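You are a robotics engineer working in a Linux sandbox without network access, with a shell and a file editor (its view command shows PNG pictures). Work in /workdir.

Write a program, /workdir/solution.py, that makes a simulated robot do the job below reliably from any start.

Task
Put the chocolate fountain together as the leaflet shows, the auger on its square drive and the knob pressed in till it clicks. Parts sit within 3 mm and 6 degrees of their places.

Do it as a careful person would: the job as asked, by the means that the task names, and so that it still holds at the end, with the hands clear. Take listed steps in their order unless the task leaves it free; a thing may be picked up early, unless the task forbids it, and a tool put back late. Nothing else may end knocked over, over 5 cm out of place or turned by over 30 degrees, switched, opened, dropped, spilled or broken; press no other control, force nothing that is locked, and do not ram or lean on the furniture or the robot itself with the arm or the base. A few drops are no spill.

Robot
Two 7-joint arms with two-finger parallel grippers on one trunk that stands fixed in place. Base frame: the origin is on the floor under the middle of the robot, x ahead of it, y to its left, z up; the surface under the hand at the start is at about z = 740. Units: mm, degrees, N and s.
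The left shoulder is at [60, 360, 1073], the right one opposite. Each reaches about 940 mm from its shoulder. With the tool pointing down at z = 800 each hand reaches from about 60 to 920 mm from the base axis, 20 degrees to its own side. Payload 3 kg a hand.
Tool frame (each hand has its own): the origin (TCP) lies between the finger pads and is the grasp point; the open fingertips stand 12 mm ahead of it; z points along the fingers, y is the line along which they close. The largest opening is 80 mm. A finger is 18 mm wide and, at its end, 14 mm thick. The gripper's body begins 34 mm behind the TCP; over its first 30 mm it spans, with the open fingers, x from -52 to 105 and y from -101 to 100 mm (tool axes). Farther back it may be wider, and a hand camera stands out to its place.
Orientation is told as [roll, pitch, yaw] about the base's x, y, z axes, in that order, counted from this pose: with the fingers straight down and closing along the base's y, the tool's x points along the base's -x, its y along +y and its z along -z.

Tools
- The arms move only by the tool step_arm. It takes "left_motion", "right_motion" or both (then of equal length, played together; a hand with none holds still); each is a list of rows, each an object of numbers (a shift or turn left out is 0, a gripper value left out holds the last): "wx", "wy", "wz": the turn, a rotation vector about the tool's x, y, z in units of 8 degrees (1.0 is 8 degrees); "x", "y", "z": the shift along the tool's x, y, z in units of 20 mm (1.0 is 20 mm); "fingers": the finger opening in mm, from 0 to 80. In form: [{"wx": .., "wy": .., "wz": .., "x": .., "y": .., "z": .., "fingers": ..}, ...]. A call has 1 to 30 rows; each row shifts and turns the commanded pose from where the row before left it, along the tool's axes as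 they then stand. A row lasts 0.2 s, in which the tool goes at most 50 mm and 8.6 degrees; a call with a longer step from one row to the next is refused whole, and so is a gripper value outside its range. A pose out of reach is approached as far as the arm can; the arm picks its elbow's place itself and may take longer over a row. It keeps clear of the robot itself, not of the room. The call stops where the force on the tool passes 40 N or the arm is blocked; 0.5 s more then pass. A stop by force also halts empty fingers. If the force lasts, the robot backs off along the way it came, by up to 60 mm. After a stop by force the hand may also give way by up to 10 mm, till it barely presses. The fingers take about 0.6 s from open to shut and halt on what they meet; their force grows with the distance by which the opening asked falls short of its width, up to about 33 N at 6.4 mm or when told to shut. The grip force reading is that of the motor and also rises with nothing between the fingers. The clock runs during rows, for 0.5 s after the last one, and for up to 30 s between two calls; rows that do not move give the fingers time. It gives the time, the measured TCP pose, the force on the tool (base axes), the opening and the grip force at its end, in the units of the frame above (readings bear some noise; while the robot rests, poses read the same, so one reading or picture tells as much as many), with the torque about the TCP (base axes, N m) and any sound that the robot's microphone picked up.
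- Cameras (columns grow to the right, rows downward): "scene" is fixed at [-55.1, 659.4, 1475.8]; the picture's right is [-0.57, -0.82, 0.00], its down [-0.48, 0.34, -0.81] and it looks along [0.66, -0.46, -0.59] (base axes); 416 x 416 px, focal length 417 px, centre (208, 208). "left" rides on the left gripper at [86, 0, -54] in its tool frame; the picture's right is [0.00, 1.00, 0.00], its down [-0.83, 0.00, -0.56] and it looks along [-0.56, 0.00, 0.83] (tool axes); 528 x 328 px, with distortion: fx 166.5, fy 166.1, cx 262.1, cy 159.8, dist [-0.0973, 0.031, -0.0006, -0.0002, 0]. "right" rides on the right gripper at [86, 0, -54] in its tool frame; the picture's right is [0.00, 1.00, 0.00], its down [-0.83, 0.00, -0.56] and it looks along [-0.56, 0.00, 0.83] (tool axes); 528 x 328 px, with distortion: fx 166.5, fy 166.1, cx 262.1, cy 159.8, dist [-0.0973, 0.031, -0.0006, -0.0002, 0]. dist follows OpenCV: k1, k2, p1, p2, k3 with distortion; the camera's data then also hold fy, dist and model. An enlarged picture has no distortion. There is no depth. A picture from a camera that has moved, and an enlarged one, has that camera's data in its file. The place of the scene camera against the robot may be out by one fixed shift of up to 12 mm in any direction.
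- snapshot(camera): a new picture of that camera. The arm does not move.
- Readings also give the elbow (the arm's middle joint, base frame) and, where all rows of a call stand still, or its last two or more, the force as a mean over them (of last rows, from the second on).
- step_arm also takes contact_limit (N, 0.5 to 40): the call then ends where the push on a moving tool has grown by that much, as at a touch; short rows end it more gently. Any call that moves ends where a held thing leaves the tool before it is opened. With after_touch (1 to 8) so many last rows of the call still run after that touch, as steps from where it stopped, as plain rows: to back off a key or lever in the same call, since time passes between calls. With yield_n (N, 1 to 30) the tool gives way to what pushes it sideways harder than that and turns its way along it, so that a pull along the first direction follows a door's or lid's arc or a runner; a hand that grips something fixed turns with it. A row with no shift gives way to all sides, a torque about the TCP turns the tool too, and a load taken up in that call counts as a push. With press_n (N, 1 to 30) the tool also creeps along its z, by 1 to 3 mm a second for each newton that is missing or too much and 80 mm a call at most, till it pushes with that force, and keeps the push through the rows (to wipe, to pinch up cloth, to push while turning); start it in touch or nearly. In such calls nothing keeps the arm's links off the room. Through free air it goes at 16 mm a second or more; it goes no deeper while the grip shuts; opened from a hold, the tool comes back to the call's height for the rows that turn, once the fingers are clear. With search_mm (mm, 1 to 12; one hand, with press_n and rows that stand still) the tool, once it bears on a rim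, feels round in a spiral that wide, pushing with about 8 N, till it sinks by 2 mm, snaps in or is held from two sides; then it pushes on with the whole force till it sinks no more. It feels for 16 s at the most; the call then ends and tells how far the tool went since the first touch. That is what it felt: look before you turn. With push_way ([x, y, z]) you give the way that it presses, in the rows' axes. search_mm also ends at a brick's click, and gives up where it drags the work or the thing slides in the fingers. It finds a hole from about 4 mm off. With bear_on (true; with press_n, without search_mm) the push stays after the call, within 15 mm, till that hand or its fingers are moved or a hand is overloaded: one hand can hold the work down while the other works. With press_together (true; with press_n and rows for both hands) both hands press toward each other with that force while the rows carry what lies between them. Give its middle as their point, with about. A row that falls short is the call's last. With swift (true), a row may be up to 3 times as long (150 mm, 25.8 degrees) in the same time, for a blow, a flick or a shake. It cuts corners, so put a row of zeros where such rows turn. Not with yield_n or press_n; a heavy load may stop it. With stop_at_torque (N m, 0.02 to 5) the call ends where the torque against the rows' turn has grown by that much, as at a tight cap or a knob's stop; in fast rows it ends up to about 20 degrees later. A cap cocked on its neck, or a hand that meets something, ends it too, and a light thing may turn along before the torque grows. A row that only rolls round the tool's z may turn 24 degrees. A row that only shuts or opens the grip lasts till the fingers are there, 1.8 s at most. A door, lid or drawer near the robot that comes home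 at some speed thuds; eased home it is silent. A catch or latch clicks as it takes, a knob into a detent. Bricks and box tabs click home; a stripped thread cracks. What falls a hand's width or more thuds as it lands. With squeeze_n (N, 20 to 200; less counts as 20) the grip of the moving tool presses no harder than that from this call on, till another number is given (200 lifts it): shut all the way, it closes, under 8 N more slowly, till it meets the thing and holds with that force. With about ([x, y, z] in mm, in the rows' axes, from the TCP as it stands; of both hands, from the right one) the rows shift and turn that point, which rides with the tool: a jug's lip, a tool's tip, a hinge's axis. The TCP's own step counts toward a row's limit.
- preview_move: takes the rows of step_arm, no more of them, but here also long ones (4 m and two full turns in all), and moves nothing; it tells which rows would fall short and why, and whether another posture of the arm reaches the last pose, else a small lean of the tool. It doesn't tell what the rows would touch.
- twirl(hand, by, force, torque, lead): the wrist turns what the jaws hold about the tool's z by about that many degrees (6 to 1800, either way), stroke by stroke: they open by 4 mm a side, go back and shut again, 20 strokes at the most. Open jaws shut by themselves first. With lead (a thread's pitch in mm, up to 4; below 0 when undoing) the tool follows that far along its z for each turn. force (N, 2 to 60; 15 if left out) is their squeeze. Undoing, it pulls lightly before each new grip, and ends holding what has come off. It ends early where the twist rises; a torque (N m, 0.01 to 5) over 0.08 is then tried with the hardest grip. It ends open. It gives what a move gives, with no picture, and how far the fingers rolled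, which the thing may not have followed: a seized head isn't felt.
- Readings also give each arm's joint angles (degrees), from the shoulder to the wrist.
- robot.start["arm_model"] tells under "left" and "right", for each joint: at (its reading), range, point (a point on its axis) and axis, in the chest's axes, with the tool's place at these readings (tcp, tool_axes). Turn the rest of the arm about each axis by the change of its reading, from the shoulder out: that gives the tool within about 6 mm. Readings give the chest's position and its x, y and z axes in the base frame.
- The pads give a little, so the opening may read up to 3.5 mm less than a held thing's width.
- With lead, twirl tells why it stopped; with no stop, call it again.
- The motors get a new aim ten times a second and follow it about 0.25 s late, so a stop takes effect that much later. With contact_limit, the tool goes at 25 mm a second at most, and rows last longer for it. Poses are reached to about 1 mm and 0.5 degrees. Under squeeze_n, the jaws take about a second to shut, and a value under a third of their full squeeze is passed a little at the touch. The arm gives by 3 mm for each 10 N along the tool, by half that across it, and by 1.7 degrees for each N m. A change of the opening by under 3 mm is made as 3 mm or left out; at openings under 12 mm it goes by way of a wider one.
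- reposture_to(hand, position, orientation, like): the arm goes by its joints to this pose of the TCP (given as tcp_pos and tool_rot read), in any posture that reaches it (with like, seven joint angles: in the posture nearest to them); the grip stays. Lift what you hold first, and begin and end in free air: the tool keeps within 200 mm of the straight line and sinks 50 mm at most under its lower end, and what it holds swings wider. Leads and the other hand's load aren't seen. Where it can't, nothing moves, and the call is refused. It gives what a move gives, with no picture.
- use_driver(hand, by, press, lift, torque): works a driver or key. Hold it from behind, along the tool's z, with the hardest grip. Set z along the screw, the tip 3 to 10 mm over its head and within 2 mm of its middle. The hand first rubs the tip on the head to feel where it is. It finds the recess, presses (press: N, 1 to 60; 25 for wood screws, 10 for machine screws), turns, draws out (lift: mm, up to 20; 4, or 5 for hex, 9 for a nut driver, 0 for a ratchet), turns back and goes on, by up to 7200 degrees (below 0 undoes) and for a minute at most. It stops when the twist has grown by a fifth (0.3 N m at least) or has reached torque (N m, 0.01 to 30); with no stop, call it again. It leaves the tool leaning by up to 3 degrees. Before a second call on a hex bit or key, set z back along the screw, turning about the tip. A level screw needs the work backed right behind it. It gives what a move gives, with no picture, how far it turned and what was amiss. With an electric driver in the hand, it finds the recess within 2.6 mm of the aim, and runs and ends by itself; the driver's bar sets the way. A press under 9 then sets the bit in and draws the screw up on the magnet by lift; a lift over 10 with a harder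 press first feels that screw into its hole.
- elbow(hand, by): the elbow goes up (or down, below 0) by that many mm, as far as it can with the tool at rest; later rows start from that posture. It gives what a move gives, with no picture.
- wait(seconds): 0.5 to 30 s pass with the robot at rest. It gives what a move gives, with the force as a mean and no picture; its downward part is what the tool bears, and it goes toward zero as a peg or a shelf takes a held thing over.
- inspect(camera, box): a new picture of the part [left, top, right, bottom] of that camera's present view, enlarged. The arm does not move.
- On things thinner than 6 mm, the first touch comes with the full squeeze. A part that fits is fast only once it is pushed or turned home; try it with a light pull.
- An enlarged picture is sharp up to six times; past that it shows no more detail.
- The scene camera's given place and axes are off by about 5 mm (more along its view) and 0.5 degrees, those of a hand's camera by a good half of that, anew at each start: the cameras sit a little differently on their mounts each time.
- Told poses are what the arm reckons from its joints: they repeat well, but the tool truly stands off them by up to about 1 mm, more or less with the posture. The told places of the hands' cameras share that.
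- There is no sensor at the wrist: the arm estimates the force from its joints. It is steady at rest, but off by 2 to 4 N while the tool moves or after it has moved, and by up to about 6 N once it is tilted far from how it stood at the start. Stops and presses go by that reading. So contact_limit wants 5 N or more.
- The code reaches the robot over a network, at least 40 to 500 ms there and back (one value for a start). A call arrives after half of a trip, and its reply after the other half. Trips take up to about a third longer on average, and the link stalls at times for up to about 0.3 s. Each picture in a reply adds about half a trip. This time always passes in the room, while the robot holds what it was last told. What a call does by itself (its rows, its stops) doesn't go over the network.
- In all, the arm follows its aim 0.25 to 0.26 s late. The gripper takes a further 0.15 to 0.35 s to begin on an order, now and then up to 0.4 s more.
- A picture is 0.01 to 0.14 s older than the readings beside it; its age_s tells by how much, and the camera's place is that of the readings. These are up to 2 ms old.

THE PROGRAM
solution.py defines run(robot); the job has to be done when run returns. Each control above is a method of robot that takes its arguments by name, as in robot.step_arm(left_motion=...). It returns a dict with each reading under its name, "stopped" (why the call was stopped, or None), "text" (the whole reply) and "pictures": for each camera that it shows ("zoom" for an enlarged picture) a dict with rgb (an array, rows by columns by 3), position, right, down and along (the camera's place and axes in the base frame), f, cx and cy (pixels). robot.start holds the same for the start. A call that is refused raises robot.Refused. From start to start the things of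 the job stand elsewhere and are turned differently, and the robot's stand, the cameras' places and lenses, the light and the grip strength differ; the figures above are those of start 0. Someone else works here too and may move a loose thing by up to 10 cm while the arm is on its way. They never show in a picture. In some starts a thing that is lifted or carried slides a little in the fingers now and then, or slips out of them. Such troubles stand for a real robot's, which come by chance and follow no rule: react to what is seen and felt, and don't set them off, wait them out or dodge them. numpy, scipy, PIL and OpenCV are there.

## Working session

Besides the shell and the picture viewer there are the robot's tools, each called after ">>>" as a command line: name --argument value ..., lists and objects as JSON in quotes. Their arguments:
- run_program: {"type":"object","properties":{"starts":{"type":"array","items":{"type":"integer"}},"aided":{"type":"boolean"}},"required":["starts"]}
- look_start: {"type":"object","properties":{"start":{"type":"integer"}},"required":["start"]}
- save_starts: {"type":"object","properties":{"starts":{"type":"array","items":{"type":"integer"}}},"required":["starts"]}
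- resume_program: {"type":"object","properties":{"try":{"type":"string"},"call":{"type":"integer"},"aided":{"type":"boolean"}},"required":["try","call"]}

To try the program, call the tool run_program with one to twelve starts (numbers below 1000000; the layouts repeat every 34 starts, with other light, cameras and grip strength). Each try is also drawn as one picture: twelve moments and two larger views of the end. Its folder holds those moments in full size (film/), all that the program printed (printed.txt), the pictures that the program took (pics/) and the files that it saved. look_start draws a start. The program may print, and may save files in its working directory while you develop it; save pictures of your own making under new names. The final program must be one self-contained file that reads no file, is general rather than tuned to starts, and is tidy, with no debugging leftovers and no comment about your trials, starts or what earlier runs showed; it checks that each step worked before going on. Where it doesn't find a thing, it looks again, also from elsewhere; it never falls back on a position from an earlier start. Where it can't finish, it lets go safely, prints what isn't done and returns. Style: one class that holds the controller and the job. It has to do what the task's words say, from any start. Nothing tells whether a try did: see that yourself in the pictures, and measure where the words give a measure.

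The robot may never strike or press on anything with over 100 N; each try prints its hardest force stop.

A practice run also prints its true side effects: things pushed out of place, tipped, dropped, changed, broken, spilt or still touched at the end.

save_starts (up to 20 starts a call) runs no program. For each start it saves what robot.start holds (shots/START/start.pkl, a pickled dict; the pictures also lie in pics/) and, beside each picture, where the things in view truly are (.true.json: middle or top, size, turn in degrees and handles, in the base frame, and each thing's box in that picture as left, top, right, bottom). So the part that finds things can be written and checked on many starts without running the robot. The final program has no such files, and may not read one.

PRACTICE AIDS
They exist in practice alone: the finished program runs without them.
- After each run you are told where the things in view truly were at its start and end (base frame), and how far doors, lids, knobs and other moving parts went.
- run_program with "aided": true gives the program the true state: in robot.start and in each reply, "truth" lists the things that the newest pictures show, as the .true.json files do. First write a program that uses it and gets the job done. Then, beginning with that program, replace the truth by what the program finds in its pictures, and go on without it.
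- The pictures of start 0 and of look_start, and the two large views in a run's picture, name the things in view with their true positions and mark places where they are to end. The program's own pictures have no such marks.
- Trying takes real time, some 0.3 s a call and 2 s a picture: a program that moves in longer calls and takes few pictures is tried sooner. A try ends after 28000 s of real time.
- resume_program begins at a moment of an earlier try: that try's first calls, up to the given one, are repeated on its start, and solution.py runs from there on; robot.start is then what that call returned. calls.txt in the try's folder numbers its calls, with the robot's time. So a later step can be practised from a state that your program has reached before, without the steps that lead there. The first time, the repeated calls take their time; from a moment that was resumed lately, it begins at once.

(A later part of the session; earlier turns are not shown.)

```bash
cd /workdir && ls && wc -l src/*.py && cat src/a_head.py src/b_geom.py
```

```text
build.sh
cal0.npy
cal0.py
dbg.py
e1.py
e2.py
e3.py
e4.py
ed.py
lay.py
layouts.txt
lg.sh
lib0.py
m1.py
m2.py
m3.py
m4.py
m5.py
m_all.py
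meas.py
mk.sh
mkres.py
mock.py
mont.py
off.py
ov.py
pics
runs
shots
show.py
sm.sh
solution.py
src
start0
t_all.py
t_fit.py
t_id.py
t_knob.py
t_knob2.py
t_knob3.py
t_leaf.py
t_plan.py
t_refit.py
t_route.py
t_shift.py
t_sweep.py
t_top.py
t_var.py
t_why.py
vis0.py
  244 src/a_head.py
  125 src/b_geom.py
  257 src/c_vis.py
  143 src/d_mot.py
  196 src/e_look.py
  115 src/f_plan.py
  202 src/g_job.py
   78 src/h_top.py
 1360 total
"""Put the chocolate fountain together with two arms and their hand cameras.

Each part is found by matching its known outline to the pictures, taken by a grip that clears its
neighbours, measured again in the fingers, lowered onto the fountain by feel and checked by eye.
Units are mm, degrees and N. A pose is [x, y, z, roll, pitch, yaw]; a frame is a 4 x 4 matrix.
"""
import itertools

import cv2
import numpy as np
from scipy.optimize import least_squares
from scipy.sparse.csgraph import dijkstra
from scipy.spatial.transform import Rotation

TABLE = 740.0
SIDE = {"left": 1, "right": -1}
OTHER = {"left": "right", "right": "left"}
DOWN = np.diag([-1.0, 1.0, -1.0, 1.0])
UP = np.array([0.0, 0.0, 1.0])
GRIP = np.array([[-1, 0, 0, 0], [0, 1, 0, 0], [0, 0, -1, 6], [0, 0, 0, 1.0]])  # the tool, from its pads' middle
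PARK = {hand: np.array([340.0, 470 * side, 1080, 0, 0, 0]) for hand, side in SIDE.items()}
OPEN = 80.0
RELEASE = 10.0  # how much wider than a part the fingers open to let it go
LOOK = 65.0  # height over a grip from which the thing is measured
HOVER = 22.0  # height over the fountain at which a part is lined up
STAND = 22.0  # height of the auger's foot on its stand
STRAY = 100.0  # how far a thing may be from where it was last seen
PITCHES = (0, -12, -24, -33, -39, -50, 15, 30, 42, 55)
RIGHTING = (45, 55)  # pitches from which the wrist can stand a lying part up

# How the colour changes across an edge, going outward, as weights on red, green and blue.
ANY = (0, 0, 0)
DARK_IN = (0.33, 0.33, 0.33)
BRIGHT_IN = (-0.33, -0.33, -0.33)
RED_IN = (-1, 1, 0)
RED_OUT = (1, -1, 0)
WOOD_IN = (-0.7, 0, 0.7)


def tier_shape(bore, rim):
    collar = bore + 3.5
    return dict(
        profile=[(bore, 16), (bore + 6, 0), (rim, 0), (rim - 1, 3), (0.6 * rim + 0.4 * collar, 13),
                 (collar, 19), (collar, 32), (bore, 32)],
        rings=[(bore, 32, DARK_IN), (collar, 32, ANY), (collar, 19, ANY), (rim, 0.5, ANY)],
        walls=[(collar, 19, 32, ANY)],
        marks=[(bore, 32, DARK_IN), (bore, 32, DARK_IN), (rim - 4, 5, BRIGHT_IN)])


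def stand_shape(half, height):
    return dict(profile=[(0, 0), (half, 0), (half, height), (0, height)], square=True,
                squares=[(half, height, ANY), (half, 0, ANY)], silhouette=WOOD_IN, marks=[(1.12 * half, height - 4, WOOD_IN)],
                blur=5, turns=range(0, 90, 3))


# Things in their own frames. profile: (radius, height) corners of the solid. rings, squares: level
# edges (radius, height, colour). walls: cylinders (radius, bottom, top, colour) whose sides show.
# flight: a helix (radius, top, lead). marks: rings that still show in a wide picture. turns: the
# yaws that look different. enough: the share of its edges that a fit has to meet.
SHAPES = {
    "base": dict(
        profile=[(0, 0), (78, 0), (78, 35), (70, 50), (50.2, 50), (50.2, 58), (48, 58), (46, 54),
                 (46, 50), (4, 50), (4, 74), (2, 77), (0, 77)],
        rings=[(48.0, 58, DARK_IN), (50.2, 58, RED_OUT)],
        marks=[(76, 40, RED_IN), (52, 54, RED_OUT), (45, 54, RED_IN)]),
    "drive": dict(
        profile=[(0, 50), (4, 50), (4, 74), (2.5, 77), (0, 77)], square=True,
        squares=[(2.5, 77, ANY), (4, 74, ANY)], turns=range(0, 90, 4)),
    "basin": dict(
        profile=[(7.4, 0), (46, 0), (48, 9), (88.2, 28), (88.2, 34), (85.2, 34), (84, 30),
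                 (42, 11.5), (42, 4), (29.6, 4), (29.6, 26), (27.8, 26), (26, 22), (26, 4), (7.4, 4)],
        rings=[(88.2, 34, ANY), (85.2, 34, ANY), (29.6, 26, ANY), (7.4, 4, ANY), (42, 11.5, ANY)],
        marks=[(88, 34, BRIGHT_IN), (88, 34, ANY), (42, 11.5, ANY)]),
    "auger stand": dict(stand_shape(40, 22), hull=[(0, 0), (40, 0), (40, 22), (5, 22), (5, 42), (0, 42)]),
    "knob stand": stand_shape(30, 20),
    "auger": dict(
        profile=[(0, 0), (10, 0), (10, 30), (4.5, 30), (4.5, 146.5), (2, 150), (0, 150)],
        hull=[(0, 0), (10, 0), (10, 136), (4.5, 136), (4.5, 150), (0, 150)],
        rings=[(10, 0, ANY), (4.5, 147, ANY), (2, 150.5, ANY)],
        walls=[(10, 0, 30, ANY), (4.5, 138, 147, ANY)], flight=(10.25, 135.6, 15),
        turns=range(0, 360, 90), enough=0.4),
    "column": dict(
        profile=[(11, 0), (25.5, 0), (25.5, 57), (22.5, 57), (22.5, 94), (19.5, 94), (19.5, 131),
                 (16.5, 131), (16.5, 167), (15.5, 168), (11, 168)],
        rings=[(11.1, 168, DARK_IN), (16.5, 167, ANY), (19.5, 130, ANY), (22.5, 93, ANY),
               (25.5, 56.8, ANY), (25.5, 0, ANY)],
        walls=[(16.5, 131, 167, ANY), (19.5, 94, 130, ANY), (22.5, 57, 93, ANY), (25.5, 0, 57, ANY)],
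        marks=[(11, 168, DARK_IN), (17, 168, BRIGHT_IN)], blur=1),
    "large tier": tier_shape(23, 68),
    "middle tier": tier_shape(20, 56),
    "small tier": tier_shape(17, 44),
    "crown": dict(
        profile=[(17, 0), (20, 0), (20, 12), (28.1, 19), (28.1, 27), (25, 27), (25, 19), (18.2, 12.8),
                 (6.6, 12.8), (6, 9), (17, 9)],
        rings=[(28.1, 27, ANY), (25, 27, ANY), (6.6, 12.8, ANY), (18.2, 12.8, ANY)],
        marks=[(28, 27, BRIGHT_IN), (28, 27, BRIGHT_IN), (7, 12.8, DARK_IN)]),
    "knob": dict(
        profile=[(0, 0), (4.7, 0), (5.7, 1.2), (5.7, 9), (11, 9), (11, 35), (6, 39), (0, 39)],
        rings=[(4.7, 0, ANY), (5.7, 1.2, ANY), (11, 9, ANY), (11, 35, ANY), (6, 39, ANY)],
        walls=[(5.7, 1.2, 9, ANY), (11, 9, 35, ANY)], silhouette=ANY, enough=0.45),
    "tub": dict(profile=[(0, 0), (57, 0), (57, 110), (0, 110)], rings=[(56, 108, RED_IN)],
                marks=[(56, 106, RED_IN)]),
}

# Parts on their sides. axis: its height at the middle and its slope. marks: the sides, so long.
# hold: where along it the fingers take it. shifts: the places, skews and rolls of other grips.
ACROSS = [*range(-6, 7, 2), *range(174, 187, 2)]
LYING = {
    "knob": dict(axis=(11, 0), marks=[(13, 11, DARK_IN)], blur=2.5, turns=range(0, 360, 6), hold=33,
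                 shifts=((16, 23, 30), range(-180, 180, 15), (0, -8, 8))),
    "auger": dict(axis=(10, 0), marks=[(9, 10, BRIGHT_IN)], blur=2.5, length=130, turns=ACROSS, hold=122,
                  shifts=((15, 50, 85, 122), (0, 180), (0, -8, 8))),
    "column": dict(axis=(23.2, 4.6), marks=[(22, 23, ANY)], blur=3, length=150, turns=ACROSS, hold=149,
                   shifts=((45, 75, 112), (0, 180), (0, -8, 8))),
}

# The leaflet's steps. onto: what the part is aimed at. seat: its foot's height over the table when
# home. entry: that height where it first meets the fountain. tip: how low the fingertips take it.
STEPS = {
    "basin": dict(onto="base", seat=50, entry=77, tip=17.3, width=59, spares=[8], pitches=(0, -10, 10)),
    "auger": dict(onto="drive", seat=54, entry=77, tip=112, width=20, pitches=PITCHES[:-2]),
    "column": dict(onto="basin", seat=54, entry=204, tip=140, width=33, pitches=PITCHES[:-2]),
    "large tier": dict(onto="column", seat=94, entry=222, tip=21, width=53, slides=70),
    "middle tier": dict(onto="column", seat=131.3, entry=222, tip=21, width=47, slides=35),
    "small tier": dict(onto="column", seat=168, entry=222, tip=21, width=41, slides=5),
    "crown": dict(onto="column", seat=212.7, entry=222, tip=14, width=56),
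    "knob": dict(onto="crown", seat=217, entry=240, width=22, slides=4, spares=[18, 9]),
}
TIERS = ("large tier", "middle tier", "small tier")
SOUGHT = ("base", "basin", "auger stand", "knob stand", "crown", "large tier", "middle tier",
          "small tier", "column", "tub", "knob")
LEAFLET_HALF, LEAFLET_TOP, LEAFLET_LEAN, WALL_BEHIND = 210.0, 265.0, np.radians(30), 200.0
CELL, PAD = 0.25, 110.0


def frame_at(point, yaw=0.0, pitch=0.0, roll=0.0):
    frame = np.eye(4)
    frame[:3, :3] = Rotation.from_euler("xyz", [roll, pitch, yaw], degrees=True).as_matrix()
    frame[:3, 3] = point
    return frame


def tool_frames(poses):
    poses = np.atleast_2d(poses)
    frames = np.tile(np.eye(4), (len(poses), 1, 1))
    frames[:, :3, :3] = Rotation.from_euler("xyz", poses[:, 3:], degrees=True).as_matrix()
    frames[:, :3, 3] = poses[:, :3]
    return frames @ DOWN


def tool_frame(pose):
    return tool_frames(pose)[0]


def carry(frame, points):
    """Points given in a frame (or in each of a stack of frames), in the frame's parent."""
    origin = frame[:3, 3] if frame.ndim == 2 else frame[:, None, :3, 3]
    return np.asarray(points, float) @ np.swapaxes(frame[..., :3, :3], -1, -2) + origin


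def local(frame, points):
    return (points - frame[:3, 3]) @ frame[:3, :3]


def shifted(frame, shift):
    return frame_at(shift) @ frame


def moved(pose, shift):
    return pose + np.r_[shift, 0, 0, 0]


def unit(vectors):
    return vectors / (np.linalg.norm(vectors, axis=-1, keepdims=True) + 1e-9)


def wrap(angle, period=360.0):
    return (angle + period / 2) % period - period / 2


def heading(vector):
    return np.degrees(np.arctan2(vector[..., 1], vector[..., 0]))


def lean(frame):
    return np.degrees(np.arccos(np.clip(frame[2, 2], -1, 1)))


def radius_of(name):
    return max(radius for radius, _ in SHAPES[name]["profile"])


def height_of(name):
    return max(z for _, z in SHAPES[name]["profile"])


def middle_of(name, frame):
    return carry(frame, UP * height_of(name) / 2)


def lies(frame):
    return lean(frame) > 45


def yaw_of(frame):
    """How a thing is turned; if it lies, the way its foot points."""
    return heading(-frame[:3, 2] if lies(frame) else frame[:3, 0])


def resting(name, point, yaw, lying=False):
    """A thing's frame on the table, with its middle over the point."""
    if not lying:
        return frame_at([point[0], point[1], TABLE], yaw)
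    height, slope = LYING[name]["axis"]
    return frame_at([point[0], point[1], TABLE + height], yaw, -90 - slope) @ frame_at(-height_of(name) / 2 * UP)


def spun(frame, turn):
    """The frame turned about its own z."""
    return frame @ frame_at([0, 0, 0], turn)


class Fountain:
    def __init__(self, robot):
        self.robot = robot
        self.reading = robot.start
        self.yaw = {hand: robot.start[hand + "_tool_rot"][2] for hand in SIDE}
        self.shoulder = {hand: np.add(robot.start["arm_model"][hand]["point"][1],
                                      robot.start["chest position"]) for hand in SIDE}
        self.lens = {hand: robot.start["pictures"][hand] for hand in SIDE}
        self.mount = {hand: np.linalg.inv(self.tool(hand)) @ self.camera_frame(self.lens[hand])
                      for hand in SIDE}
        self.trim = {hand: np.eye(4) for hand in SIDE}
        self.fields = {}
        self.place = {}
        self.lost = set(SOUGHT)
        self.held = {}
        self.calibrated = set()
        self.leaflet_match = 0.5
        self.turned = {}
        self.clicked = False
        self.proof = {}
        self.stack = ["base"]

    # ---- solids and free room ----

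    def field(self, name, kind):
        """Signed distance from a thing's profile, on a grid of radius and height."""
        if (name, kind) not in self.fields:
            corners = np.array(SHAPES[name].get(kind, SHAPES[name]["profile"]), float) + [0, PAD]
            width, height = ((corners.max(0) + PAD) / CELL).astype(int)
            solid = np.zeros((height, width), np.uint8)
            cv2.fillPoly(solid, [np.round(corners / CELL).astype(np.int32)], 1)
            outside, inside = (cv2.distanceTransform(m, cv2.DIST_L2, 5) for m in (1 - solid, solid))
            self.fields[name, kind] = (outside - np.maximum(inside - 1, 0)) * CELL
        return self.fields[name, kind]

    def distance(self, name, frame, points, kind="profile", spread=0.0):
        """Signed distance of the points from a thing that is taken as wider by spread."""
        x, y, z = np.moveaxis(local(frame, points), -1, 0)
        if name == "leaflet":
            front = z * np.sin(LEAFLET_LEAN) - x * np.cos(LEAFLET_LEAN)
            return np.maximum.reduce([front, np.abs(y) - LEAFLET_HALF - 10, z - LEAFLET_TOP]) - spread
        radius = np.maximum(abs(x), abs(y)) if SHAPES[name].get("square") else np.hypot(x, y)
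        field = self.field(name, kind)
        rows = np.clip((z + PAD) / CELL + 0.5, 0, field.shape[0] - 1).astype(int)
        return field[rows, np.clip((radius - spread) / CELL + 0.5, 0, field.shape[1] - 1).astype(int)]

    @staticmethod
    def hand_balls(opening):
        """The gripper and wrist as balls (x, y, z, radius) in the tool frame."""
        half, grid = opening / 2, itertools.product
        balls = [(x, s * (half + y), z, 4) for x, s, y, z in grid((-5, 0, 5), (-1, 1), (4, 10), (8, 2, -4))]
        balls += [(x, s * (half + y), z, 7) for x, s, (y, z) in grid((-4, 4), (-1, 1), ((14, -13), (19, -25)))]
        balls += [(x, y, -44, 10) for x, y in grid((-10, 0, 10), np.linspace(-92, 92, 17))]
        balls += [(0, y, z, 23) for y, z in grid(np.linspace(-82, 82, 7), (-64, -86))]
        balls += [(-38, 0, -64, 19), (-38, 0, -85, 19), (93, 0, -63, 19), (68, 0, -75, 10), (45, 0, -85, 10),
                  (0, 0, -137, 48), (-45, 45, -130, 26), (-45, -45, -130, 26), (0, 0, -195, 56), (0, 0, -245, 52)]
        return np.array(balls, float)

    @staticmethod
    def skin(name, frame):
        """Points spread over a thing's surface."""
        corners = np.array(SHAPES[name].get("hull", SHAPES[name]["profile"]), float)
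        points = []
        for a, b in zip(corners, np.roll(corners, 1, 0)):
            for radius, z in np.linspace(a, b, int(np.linalg.norm(b - a) / 18) + 1, endpoint=False):
                turn = np.linspace(0, 2 * np.pi, int(radius / 3) + 4, endpoint=False)
                points += [(radius * np.cos(t), radius * np.sin(t), z) for t in turn]
        return carry(frame, points)

    def posture(self, hand, poses):
        """Elbow and wrist for each pose, with the elbow up, and the slack left to the joints' limits."""
        poses = np.atleast_2d(poses)
        frames, shoulder = tool_frames(poses), self.shoulder[hand]
        along = frames[:, :3, 2]
        flange = frames[:, :3, 3] - 207 * along
        forearm = unit(flange - shoulder)
        for _ in range(4):
            out = unit(forearm - along * (forearm * along).sum(1, keepdims=True))
            wrist = flange - 88 * out
            span = np.linalg.norm(wrist - shoulder, axis=1, keepdims=True)
            line = (wrist - shoulder) / span
            rise = unit(UP - line * line[:, 2:])
            part = np.clip((span ** 2 + 326.6 ** 2 - 392.8 ** 2) / (2 * span), -326.6, 326.6)
            height = np.sqrt(326.6 ** 2 - part ** 2)
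            elbow = shoulder + part * line + height * rise
            dip = np.arctan2(height, span - part) + np.radians(12.1)
            forearm = np.cos(dip) * line - np.sin(dip) * rise
        twist = np.degrees(np.arctan2(-(out * frames[:, :3, 1]).sum(1), -(out * frames[:, :3, 0]).sum(1)))
        rough = poses[:, 5] - heading(wrist - shoulder)
        twist = SIDE[hand] * (rough + wrap(twist - rough))
        bend = np.degrees(np.arccos(np.clip((forearm * along).sum(1), -1, 1)))
        limits = [0.5 * (716 - span[:, 0]), 0.5 * (span[:, 0] - 230), twist + 195, 100 - twist, bend - 12, 150 - bend]
        return elbow, wrist, np.min(limits, axis=0)

    def arm_balls(self, hand, poses, opening):
        elbow, wrist, slack = self.posture(hand, poses)
        tool = self.hand_balls(opening)
        centres = carry(tool_frames(poses), tool[:, :3])
        share = np.linspace(0, 1, 9)[None, :, None]
        forearm = wrist[:, None] * (1 - share) + elbow[:, None] * share
        return np.hstack([centres, forearm]), np.r_[tool[:, 3], np.full(9, 68.0)], slack

    def room(self, hand, poses, opening=OPEN, load=None, skip=(), floor=0.0, far=None):
        """The gap that arm and load (name, grip) leave at each pose; the joints' limits count as walls.

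        The things in skip are left out, and fingers and load may come nearer to the table by floor.
        The other hand is at the pose far, or else parked.
        """
        poses = np.atleast_2d(poses)
        centres, radii, slack = self.arm_balls(hand, poses, opening)
        result, within = 3 + 2 * slack, slack > -15
        if not within.any():
            return result
        centres = centres[within]
        far_centres, far_radii, _ = self.arm_balls(OTHER[hand], PARK[OTHER[hand]] if far is None else far, OPEN)
        big, far_big = radii > 15, far_radii > 15
        apart = np.linalg.norm(centres[:, big, None] - far_centres[0, far_big], axis=-1)
        gaps = [result[within], (apart - radii[big, None] - far_radii[far_big]).min((1, 2)) - 25]
        if load:
            extra = carry(tool_frames(poses[within]), self.skin(*load))
            centres, radii = np.hstack([centres, extra]), np.r_[radii, np.zeros(extra.shape[1])]
        gaps.append((centres[..., 2] - radii + floor * (radii < 8)).min(1) - TABLE)
        if "leaflet" in self.place:
            gaps.append(self.place["leaflet"][0, 3] + WALL_BEHIND - (centres[..., 0] + radii).max(1))
        gaps += [(self.distance(name, frame, centres, "hull", STRAY * self.astray(name)) - radii).min(1)
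                 for name, frame in self.place.items() if name not in skip]
        result[within] = np.min(gaps, axis=0)
        return result

    @staticmethod
    def path(corners, stride=15.0, turn=6.0):
        """Poses along straight legs through the corners, the first corner left out."""
        legs = []
        for a, b in zip(corners, corners[1:]):
            count = max(np.linalg.norm(b[:3] - a[:3]) / stride, np.abs(b[3:] - a[3:]).sum() / turn, 1)
            legs.append(np.linspace(a, b, int(np.ceil(count)) + 1)[1:])
        return np.vstack(legs)

    def azimuth(self, hand, point):
        return float(heading(np.asarray(point[:3]) - self.shoulder[hand]))

    def pose_for(self, hand, frame):
        """A tool frame as a pose, its yaw within the turn that this wrist can make."""
        angles = Rotation.from_matrix((frame @ DOWN)[:3, :3]).as_euler("xyz", degrees=True)
        middle = self.azimuth(hand, frame[:3, 3]) - 47 * SIDE[hand]
        return np.r_[frame[:3, 3], angles[:2], middle + wrap(angles[2] - middle)]
```

```bash
cd /workdir && cat src/c_vis.py src/d_mot.py
```

```text
    # ---- pictures ----

    @staticmethod
    def camera_frame(picture):
        u, _, vt = np.linalg.svd(np.stack([picture[axis] for axis in ("right", "down", "along")], 1))
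        frame = frame_at(picture["position"])
        frame[:3, :3] = u @ vt
        return frame

    @staticmethod
    def project(view, points):
        x, y, z = np.moveaxis(local(view["frame"], points), -1, 0)
        z = np.maximum(z, 1.0)
        x, y = x / z, y / z
        if view.get("dist") is not None:
            k1, k2, p1, p2, _ = view["dist"]
            square = np.minimum(x * x + y * y, 6.0)
            bulge = 1 + square * (k1 + k2 * square)
            x, y = (x * bulge + 2 * p1 * x * y + p2 * (square + 2 * x * x),
                    y * bulge + 2 * p2 * x * y + p1 * (square + 2 * y * y))
        return np.stack([view["cx"] - 0.5 + view["f"] * x, view["cy"] - 0.5 + view.get("fy", view["f"]) * y], -1)

    def develop(self, hand, picture):
        """A picture with its true camera frame and its colour gradients."""
        told = self.camera_frame(picture)
        view = dict(picture, told=told, frame=told @ self.trim[hand], hand=hand,
                    tool=self.tool(hand), opening=self.opening(hand))
        view["tone"] = 16 * np.sqrt(picture["rgb"].astype(np.float32) + 4)
        smooth = cv2.GaussianBlur(view["tone"], (0, 0), 1.0)
        view["slope"] = [cv2.Sobel(smooth, cv2.CV_32F, dx, 1 - dx) / 8 for dx in (1, 0)]
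        view["noise"] = max(0.8, 3 * float(np.median(np.abs(view["slope"][0]))))
        return view

    def wide_view(self, hand):
        return self.develop(hand, self.robot.snapshot(camera=hand)["pictures"][hand])

    def close_view(self, hand, points, margin):
        """An enlarged picture that holds the points and margin mm around them, or None."""
        lens = self.lens_at(hand, self.pose(hand))
        around = np.vstack([np.eye(3)[:2], -np.eye(3)[:2]]) * margin
        pixels = self.project(lens, (points[:, None] + around).reshape(-1, 3))
        size = np.array(lens["rgb"].shape[1::-1])
        middle = (pixels.min(0) + pixels.max(0)) / 2
        half = np.maximum(np.ptp(pixels, axis=0) / 2 + 2, size / 12)
        low, high = np.clip(middle - half, 0, size).astype(int), np.clip(middle + half, 0, size).astype(int)
        if (high - low).min() < 20:
            return None
        reply = self.robot.inspect(camera=hand, box=[int(v) for v in (*low, *high)])
        return self.develop(hand, reply["pictures"]["zoom"])

    def outline(self, name, eye):
        """A thing's edges from an eye in its frame: rows of point, tangent, outward step and colour."""
        def edge(points, outward, colour):
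            outward, colour = (np.broadcast_to(v, points.shape) for v in (outward, colour))
            return np.hstack([points, unit(np.gradient(points, axis=0)), outward, colour])

        if name == "leaflet":
            slope = np.array([np.tan(LEAFLET_LEAN), 0, 1]) * LEAFLET_TOP
            ends = np.array([[0, -LEAFLET_HALF, 1], [0, LEAFLET_HALF, 1]])
            return np.vstack([edge(np.linspace(*ends, 22), [-1, 0, 0], BRIGHT_IN)] +
                             [edge(np.linspace(end, end + 0.3 * slope, 16), unit(end), BRIGHT_IN) for end in ends])
        shape, edges = SHAPES[name], []
        bearing, away = np.arctan2(eye[1], eye[0]), np.hypot(eye[0], eye[1])

        def spokes(turn):
            return np.stack([np.cos(turn), np.sin(turn), np.zeros_like(turn)], -1)

        for radius, z, colour in shape.get("rings", ()):
            out = spokes(np.linspace(0, 2 * np.pi, int(np.clip(2.5 * radius, 28, 72)), endpoint=False))
            edges.append(edge(radius * out + z * UP, out, colour))
        for half, z, colour in shape.get("squares", ()):
            for out in spokes(np.arange(4) * np.pi / 2):
                across = np.linspace(-0.85, 0.85, 14)[:, None] * np.cross(UP, out)
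                edges.append(edge(half * (out + across) + z * UP, out, colour))
        for radius, low, high, colour in shape.get("walls", ()):
            if away > 1.2 * radius:
                heights = np.linspace(low + 1, high - 1, int(np.clip((high - low) / 1.3, 6, 16)))[:, None]
                for out in spokes(bearing + np.array([-1, 1]) * np.arccos(radius / away)):
                    edges.append(edge(radius * out + heights * UP, out, colour))
        if "flight" in shape:
            radius, top, lead = shape["flight"]
            turn = np.radians(np.arange(-2460, 0, 12.0))
            flight = edge(radius * spokes(turn) + (top + lead * turn[:, None] / (2 * np.pi)) * UP, spokes(turn), ANY)
            edges.append(flight[np.abs(np.cos(turn - bearing)) < 0.6])
        edges = np.vstack(edges)
        return self.silhouette(name, edges, eye) if "silhouette" in shape else edges

    def silhouette(self, name, edges, eye):
        """Those edges that have the thing on one side only, with its colour against the ground."""
        rays = unit(edges[:, :3] - eye)
        side = unit(np.cross(rays, edges[:, 3:6]))
        line = edges[:, None, :3] + np.arange(-45, 45, 1.0)[:, None] * rays[:, None]
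        plus, minus = (self.distance(name, np.eye(4), line + step * side[:, None]).min(1) for step in (1, -1))
        edges[:, 6:9], edges[:, 9:] = side * np.sign(plus - minus)[:, None], SHAPES[name]["silhouette"]
        return edges[np.maximum(plus, minus) > 0.7]

    def in_sight(self, view, points, solids):
        """Which points neither the solids nor the hand's own fingers hide."""
        rays = view["frame"][:3, 3] - points
        steps = np.r_[np.arange(1.2, 30, 1.2), np.arange(30, 260, 3.0)]
        length = np.linalg.norm(rays, axis=1, keepdims=True)
        samples = points[:, None] + rays[:, None] * np.minimum(steps / length, 0.9)[..., None]
        clear = np.ones(len(points), bool)
        for name, frame in solids.items():
            clear &= self.distance(name, frame, samples).min(1) > -0.45
        near = points[:, None] + rays[:, None] * (1 - np.minimum(np.arange(60, 150, 3.0) / length, 1))[..., None]
        x, y, z = np.moveaxis(local(view["tool"], near), -1, 0)
        side = np.abs(y) - view["opening"] / 2
        finger = (np.abs(x) < 11) & (z < 13.5) & (side > np.where(z > -9, -1, 6)) & (side < np.where(z > -9, 16, 28))
        palm = (np.abs(x) < 22) & (z < -33) & (np.abs(y) < 105)
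        pixels = self.project(view, points)
        inside = ((pixels > 4) & (pixels < np.array(view["rgb"].shape[1::-1]) - 5)).all(1)
        return clear & inside & ~(finger | palm).any(1)

    def solids(self, view, name, frame):
        """The thing at this frame, with all else that could stand before it."""
        solids = {other: at for other, at in self.place.items() if other in self.stack or not self.astray(other)}
        if name in self.stack and name in solids:
            solids.update({other: shifted(solids[other], (frame - solids[name])[:3, 3] * [1, 1, 0]) for other in self.stack})
        if view["hand"] in self.held:
            load, grip = self.load(view["hand"])
            solids[load] = view["tool"] @ grip
        solids[name] = frame
        if name == "leaflet":
            del solids[name]
        eye, middle = view["frame"][:2, 3], frame[:2, 3]
        reach = np.linalg.norm(eye - middle) + 170
        return {other: at for other, at in solids.items() if other == "leaflet"
                or np.linalg.norm(at[:2, 3] - eye) + np.linalg.norm(at[:2, 3] - middle) < reach + 90}

    def edges(self, name, frame, view):
        """The visible edge points with pixel, outward normal in the picture and colour."""
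        rows = self.outline(name, local(frame, view["frame"][:3, 3]))
        points = carry(frame, rows[:, :3])
        keep = self.in_sight(view, points, self.solids(view, name, frame))
        rows, points = rows[keep], points[keep]
        pixels = self.project(view, points)
        tangent, outward = (self.project(view, points + 0.1 * rows[:, k:k + 3] @ frame[:3, :3].T) - pixels
                            for k in (3, 6))
        normals = unit(tangent[:, ::-1] * [1, -1])
        normals *= np.where((normals * outward).sum(1, keepdims=True) < 0, -1, 1)
        return points, pixels, normals, rows[:, 9:]

    @staticmethod
    def contrast(view, pixels, normals, colours):
        """How strongly the picture changes across each edge at the pixels (samples, edges, 2)."""
        spots = np.ascontiguousarray(pixels, np.float32)
        dx, dy = (cv2.remap(slope, spots, None, cv2.INTER_LINEAR) for slope in view["slope"])
        nx, ny, colours = (v.astype(np.float32) for v in (normals[:, :1], normals[:, 1:], colours))
        across, along = dx * nx + dy * ny, dx * ny - dy * nx
        strength = np.where(colours.any(1), (across * colours).sum(-1), np.sqrt((across ** 2).mean(-1)))
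        return np.maximum(strength - 0.7 * np.sqrt((along ** 2).mean(-1)), 0)

    def scan(self, name, view, frame, shifts):
        """How well the thing's edges match at each shift of the frame, from 0 to 1."""
        points, _, normals, colours = self.edges(name, frame, view)
        if not len(points):
            return np.zeros(len(shifts))
        keep = slice(None, None, 1 + len(points) // 110)
        pixels = self.project(view, points[keep] + shifts[:, None])
        strength = self.contrast(view, pixels, normals[keep], colours[keep])
        return (strength / (strength + 3 * view["noise"])).sum(1) / max(strength.shape[1], 25)

    def refine(self, name, view, frame, freedom, pivot=None):
        """Draw the frame onto the edges; gives it with the share of edge points that were met.

        freedom is how far it may be off, along and about its own axes or those of the frame pivot.
        """
        pivot = frame if pivot is None else pivot
        first, change, prior = frame, np.zeros(6), np.diag(1 / np.square(freedom))
        for window in (5.0, 3.5, 2.5, 2.5, 2.5):
            points, pixels, normals, colours = self.edges(name, frame, view)
            if len(points) < 12:
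                return first, 0.0
            pull = np.stack([((self.project(view, points + 0.1 * axis) - pixels) * normals).sum(1) * 10
                             for axis in pivot[:3, :3].T], 1)
            scale = max(1.0, 0.25 * float(np.median(np.linalg.norm(pull, axis=1))))
            steps = np.linspace(-window, window, 41)
            strength = self.contrast(view, pixels + scale * steps[:, None, None] * normals, normals, colours)
            peak = (strength >= np.roll(strength, 1, 0)) & (strength > np.roll(strength, -1, 0))
            peak[[0, -1]] = False
            worth = peak * strength * np.exp(-(steps[:, None] / window) ** 2)
            found = worth.max(0) > view["noise"]
            if found.sum() < 12:
                return first, 0.0
            misses = steps[worth.argmax(0)][found]
            slopes = np.hstack([pull, np.radians(np.cross(local(pivot, points), pull))])[found] / scale
            step = np.zeros(6)
            for _ in range(6):
                weight = 40 / len(misses) / (1 + ((misses - slopes @ step) / (0.3 * window)) ** 2) ** 2
                step = np.linalg.solve(slopes.T @ (weight[:, None] * slopes) + prior,
                                       slopes.T @ (weight * misses) - prior @ change)
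            change += step
            frame = pivot @ frame_at(change[:3], *change[:2:-1]) @ np.linalg.inv(pivot) @ first
        return frame, (np.abs(misses) < 1.1).sum() / max(len(points), 40)

    def seek(self, name, view, frames, reach, freedom, axes=None, pivot=None, stiffness=0.0):
        """The best fit within reach of any of the frames, searching along two axes (x and y if None).

        stiffness is what each degree counts against a fit that leans from the middle one of the frames.
        """
        def merit(fit):
            match = self.scan(name, view, fit[0], np.zeros((1, 3)))[0]
            return match + 0.3 * fit[1] - stiffness * lean(np.linalg.inv(frames[len(frames) // 2]) @ fit[0])

        eye, axes = view["frame"][:3, 3], np.eye(3)[:2] if axes is None else axes
        ray = carry(frames[0], self.outline(name, local(frames[0], eye))[:, :3].mean(0)) - eye
        stride = max(2.2 * np.linalg.norm(ray) / view["f"], reach / 28)
        line = np.arange(-(reach // stride), reach // stride + 1) * stride
        shifts = np.array(list(itertools.product(line, line))) @ axes
        scores = np.array([self.scan(name, view, frame, shifts) for frame in frames])
        starts = [shifted(frames[k], shifts[scores[k].argmax()]) for k in np.argsort(-scores.max(1))[:6]]
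        fits = [self.refine(name, view, frame, freedom, pivot) for frame in starts + [frames[len(frames) // 2]]]
        if min(freedom[:3]) > 1:
            best = max(fits, key=merit)[0]
            fits += [self.refine(name, view, shifted(best, depth * unit(ray)), freedom, pivot) for depth in (-4, -2, 2, 4)]
        return max(fits, key=merit)

    def darkness(self, name, frame, view):
        """The share of a thing's outline that is in sight and has it darker than all around."""
        points, pixels, normals, _ = self.edges(name, frame, view)
        if len(points) < 12:
            return 0.0
        per_mm = view["f"] / np.linalg.norm(points.mean(0) - view["frame"][:3, 3])
        grey = cv2.GaussianBlur(view["rgb"].mean(2).astype(np.float32), (0, 0), 0.5 * per_mm)
        inside, outside = (cv2.remap(grey, np.float32(pixels + step * per_mm * normals)[None], None,
                                     cv2.INTER_LINEAR, borderMode=cv2.BORDER_REPLICATE)[0] for step in (-2, 4))
        dark = (inside < 0.9 * outside) & (inside < 0.8 * np.median(outside))
        return dark.sum() / len(self.outline(name, local(frame, view["frame"][:3, 3])))

    def sweep(self, name, view, lying):
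        """Frames on the table at which a wide picture shows the thing's marks, best first."""
        shape, cell = (LYING if lying else SHAPES)[name], 2.0
        length = shape.get("length", 0)
        yaws = range(0, 180, 6) if length else [0]
        axes = np.arange(250, 1120, cell), view["frame"][1, 3] + np.arange(-400, 400, cell)
        grid = np.stack(np.meshgrid(*axes, indexing="ij"), -1)
        size = grid.shape[:2]
        total = np.zeros((len(yaws), *size), np.float32)
        for radius, z, colour in shape.get("marks", ()):
            pixels = self.project(view, np.dstack([grid, np.full(size, TABLE + self.level(name) + z)]))
            plane = cv2.remap(view["tone"], np.float32(pixels), None, cv2.INTER_LINEAR, borderMode=cv2.BORDER_REPLICATE)
            plane = plane @ np.float32(colour if any(colour) else DARK_IN)
            plane = cv2.GaussianBlur(plane, (0, 0), shape.get("blur", 1.5) / cell)
            dx, dy = (cv2.Sobel(plane, cv2.CV_32F, 1 - k, k) / 8 for k in (1, 0))
            for (layer, yaw), step in itertools.product(zip(total, yaws), range(24)):
                turn = np.radians(yaw + 90 + 180 * step if length else 15 * step)
                c, s = np.float32([np.cos(turn), np.sin(turn)])
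                across = dx * c + dy * s if any(colour) else np.abs(dx * c + dy * s)
                strength = np.maximum(across - 0.5 * np.abs(dx * s - dy * c), 0)
                x, y = (radius * np.array([c, s]) + length * (step / 23 - 0.5) * np.array([-s, c])) / cell
                layer += cv2.warpAffine(strength / (strength + 3), np.float32([[1, 0, -y], [0, 1, -x]]), size[::-1])
        best = total.max(0) / (24 * len(shape.get("marks", [0])))
        peaks = np.argwhere((best == cv2.dilate(best, np.ones((21, 21), np.uint8))) & (best > 0.3))
        return [shifted(resting(name, grid[i, j], yaws[total[:, i, j].argmax()], lying), self.level(name) * UP)
                for i, j in sorted(peaks, key=lambda peak: -best[tuple(peak)])]

    # ---- readings and moves ----

    def pose(self, hand):
        roll, pitch, yaw = self.reading[hand + "_tool_rot"]
        return np.r_[self.reading[hand + "_tcp_pos"], roll, pitch, self.yaw[hand] + wrap(yaw - self.yaw[hand])]

    def tool(self, hand):
        return tool_frame(self.pose(hand))

    def opening(self, hand):
        return self.reading[hand + "_grip_width"]

    def command(self, hand, rows, **options):
        """Play the rows; gives why they stopped early, or None."""
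        self.reading = self.robot.step_arm(**{hand + "_motion": rows}, **options)
        self.yaw[hand] = self.pose(hand)[5]
        heard = [line for line in self.reading["text"].splitlines() if "heard" in line]
        self.clicked |= any("snap" in line or "click" in line for line in heard)
        if hand in self.held and (self.opening(hand) < self.held[hand]["width"] - 5
                                  or "left the tool" in (self.reading["stopped"] or "")):
            name = self.let_go(hand)
            self.lost.add(name)
            raise RuntimeError(f"the {name} slipped out of the fingers")
        return self.reading["stopped"]

    def let_go(self, hand):
        """Note the load as resting under the hand; gives its name."""
        held = self.held.pop(hand)
        self.keep(held["name"], self.tool(hand) @ held["grip"])
        return held["name"]

    def fingers(self, hand, opening):
        self.command(hand, [{"fingers": float(min(opening, OPEN))}, {}, {}])

    def glide(self, hand, goal, stride=40.0, **options):
        """Move straight to a pose; gives why it stopped early, or None."""
        poses = self.path([self.pose(hand), goal], stride, 7.0)
        for leg in np.array_split(poses, -(-len(poses) // 24)):
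            frames = tool_frames(np.vstack([self.pose(hand), leg]))
            steps = np.linalg.inv(frames[:-1]) @ frames[1:]
            turns = Rotation.from_matrix(steps[:, :3, :3]).as_rotvec(degrees=True)
            rows = [dict(zip(("x", "y", "z", "wx", "wy", "wz"), map(float, numbers)))
                    for numbers in np.hstack([steps[:, :3, 3] / 20, turns / 8])]
            stopped = self.command(hand, rows + [{}], **options)
            if stopped:
                return stopped
        return None

    def move(self, hand, goal, stride=40.0, **options):
        """Move straight through free air, and make sure of having arrived."""
        for _ in range(3):
            stopped = self.glide(hand, goal, stride, **options)
            if stopped:
                raise RuntimeError(f"the {hand} arm was stopped: {stopped}")
            miss = np.abs(self.pose(hand) - goal)
            if miss[:3].max() < 4 and miss[3:].max() < 2:
                return
        raise RuntimeError(f"the {hand} arm fell short")

    def settle(self, hand, goal, tolerance, tip=(0, 0, 0)):
        """Move to a pose near by, and trim it till the tool's point tip is in place."""
        if np.abs(self.pose(hand) - goal).max() > 1.5:
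            self.move(hand, goal, 15.0)
        for _ in range(4):
            miss = carry(tool_frame(goal), tip) - carry(self.tool(hand), tip)
            if np.linalg.norm(miss[:2]) < tolerance and abs(miss[2]) < 1:
                break
            self.move(hand, moved(self.pose(hand), 0.8 * miss))

    def rise(self, hand, height):
        self.move(hand, moved(self.pose(hand), height * UP), 15.0)

    def retreat(self, hand):
        """Go straight up above all that stands on the table, drawing the arm in where it must."""
        pose = self.pose(hand)
        inward = unit(np.r_[self.shoulder[hand][:2] - pose[:2], 0])
        for pull in range(0, 200, 20):
            goal = moved(pose, max(1020 - self.lowest(hand), 0) * UP + pull * inward)
            if self.posture(hand, goal)[2][0] > 0:
                return self.move(hand, goal, 25.0)
        return self.rise(hand, 50)

    def load(self, hand):
        return (self.held[hand]["name"], self.held[hand]["grip"]) if hand in self.held else None

    def lowest(self, hand):
        """The height of the load's lowest point, or else of the grasp point."""
        points = self.skin(*self.load(hand)) if hand in self.held else np.zeros((1, 3))
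        return carry(self.tool(hand), points)[:, 2].min()

    def route(self, hand, goal):
        """Corners of a short and roomy way to the goal, by way of poses higher up, or None."""
        start = self.pose(hand)
        scale = np.array([1, 1, 1, 3, 3, 3])

        def gaps(poses):
            return self.room(hand, poses, self.opening(hand), self.load(hand), far=self.pose(OTHER[hand]))

        ends, top, nodes = gaps([start, goal]), max(start[2], goal[2]), []
        if ends[1] < 1:
            return None
        for end in (start, goal, (start + goal) / 2):
            inward = unit(self.shoulder[hand][:2] - end[:2])
            heights = [end[2] + 45, top, top + 60, max(top + 120, 980), max(top + 120, 1090)]
            nodes += [np.r_[end[:2] + pull * inward, height, tilt * end[3:5], end[5]]
                      for height, pull, tilt in itertools.product(heights, (0, 110), (0, 1))]
        nodes = np.unique(np.round(nodes), axis=0)
        nodes = np.vstack([start, goal, nodes[gaps(nodes) > 8]])
        cost = np.linalg.norm((nodes[:, None] - nodes) * scale, axis=-1) + 80
        tried = set()
        while True:
            length, before = dijkstra(cost, indices=0, return_predecessors=True)
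            if length[1] == np.inf:
                return None
            way = [1]
            while way[0]:
                way.insert(0, before[way[0]])
            if tried >= set(zip(way, way[1:])):
                return nodes[way[1:]]
            for leg in set(zip(way, way[1:])) - tried:
                poses = self.path(nodes[list(leg)])
                near = np.min([gap - 3 + 0.25 * np.linalg.norm(poses[:, :3] - end[:3], axis=1)
                               for gap, end in zip(ends, (start, goal))], axis=0)
                found = gaps(poses)
                blocked = (found < np.minimum(near, 8)).any()
                cost[leg] += np.inf if blocked else 20 * max((np.minimum(near, 35) - found).max(), 0)
                tried.add(leg)

    def travel(self, hand, goal):
        way = self.route(hand, goal)
        if way is None:
            self.retreat(hand)
            way = self.route(hand, goal)
        if way is None:
            raise RuntimeError(f"no free way for the {hand} arm")
        for corner in way:
            if np.abs(corner - self.pose(hand)).max() > 2:
                self.move(hand, corner, 30.0 if hand in self.held else 45.0)

    def park(self, hand):
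        if np.abs(PARK[hand] - self.pose(hand)).max() > 20:
            self.travel(hand, PARK[hand])
```

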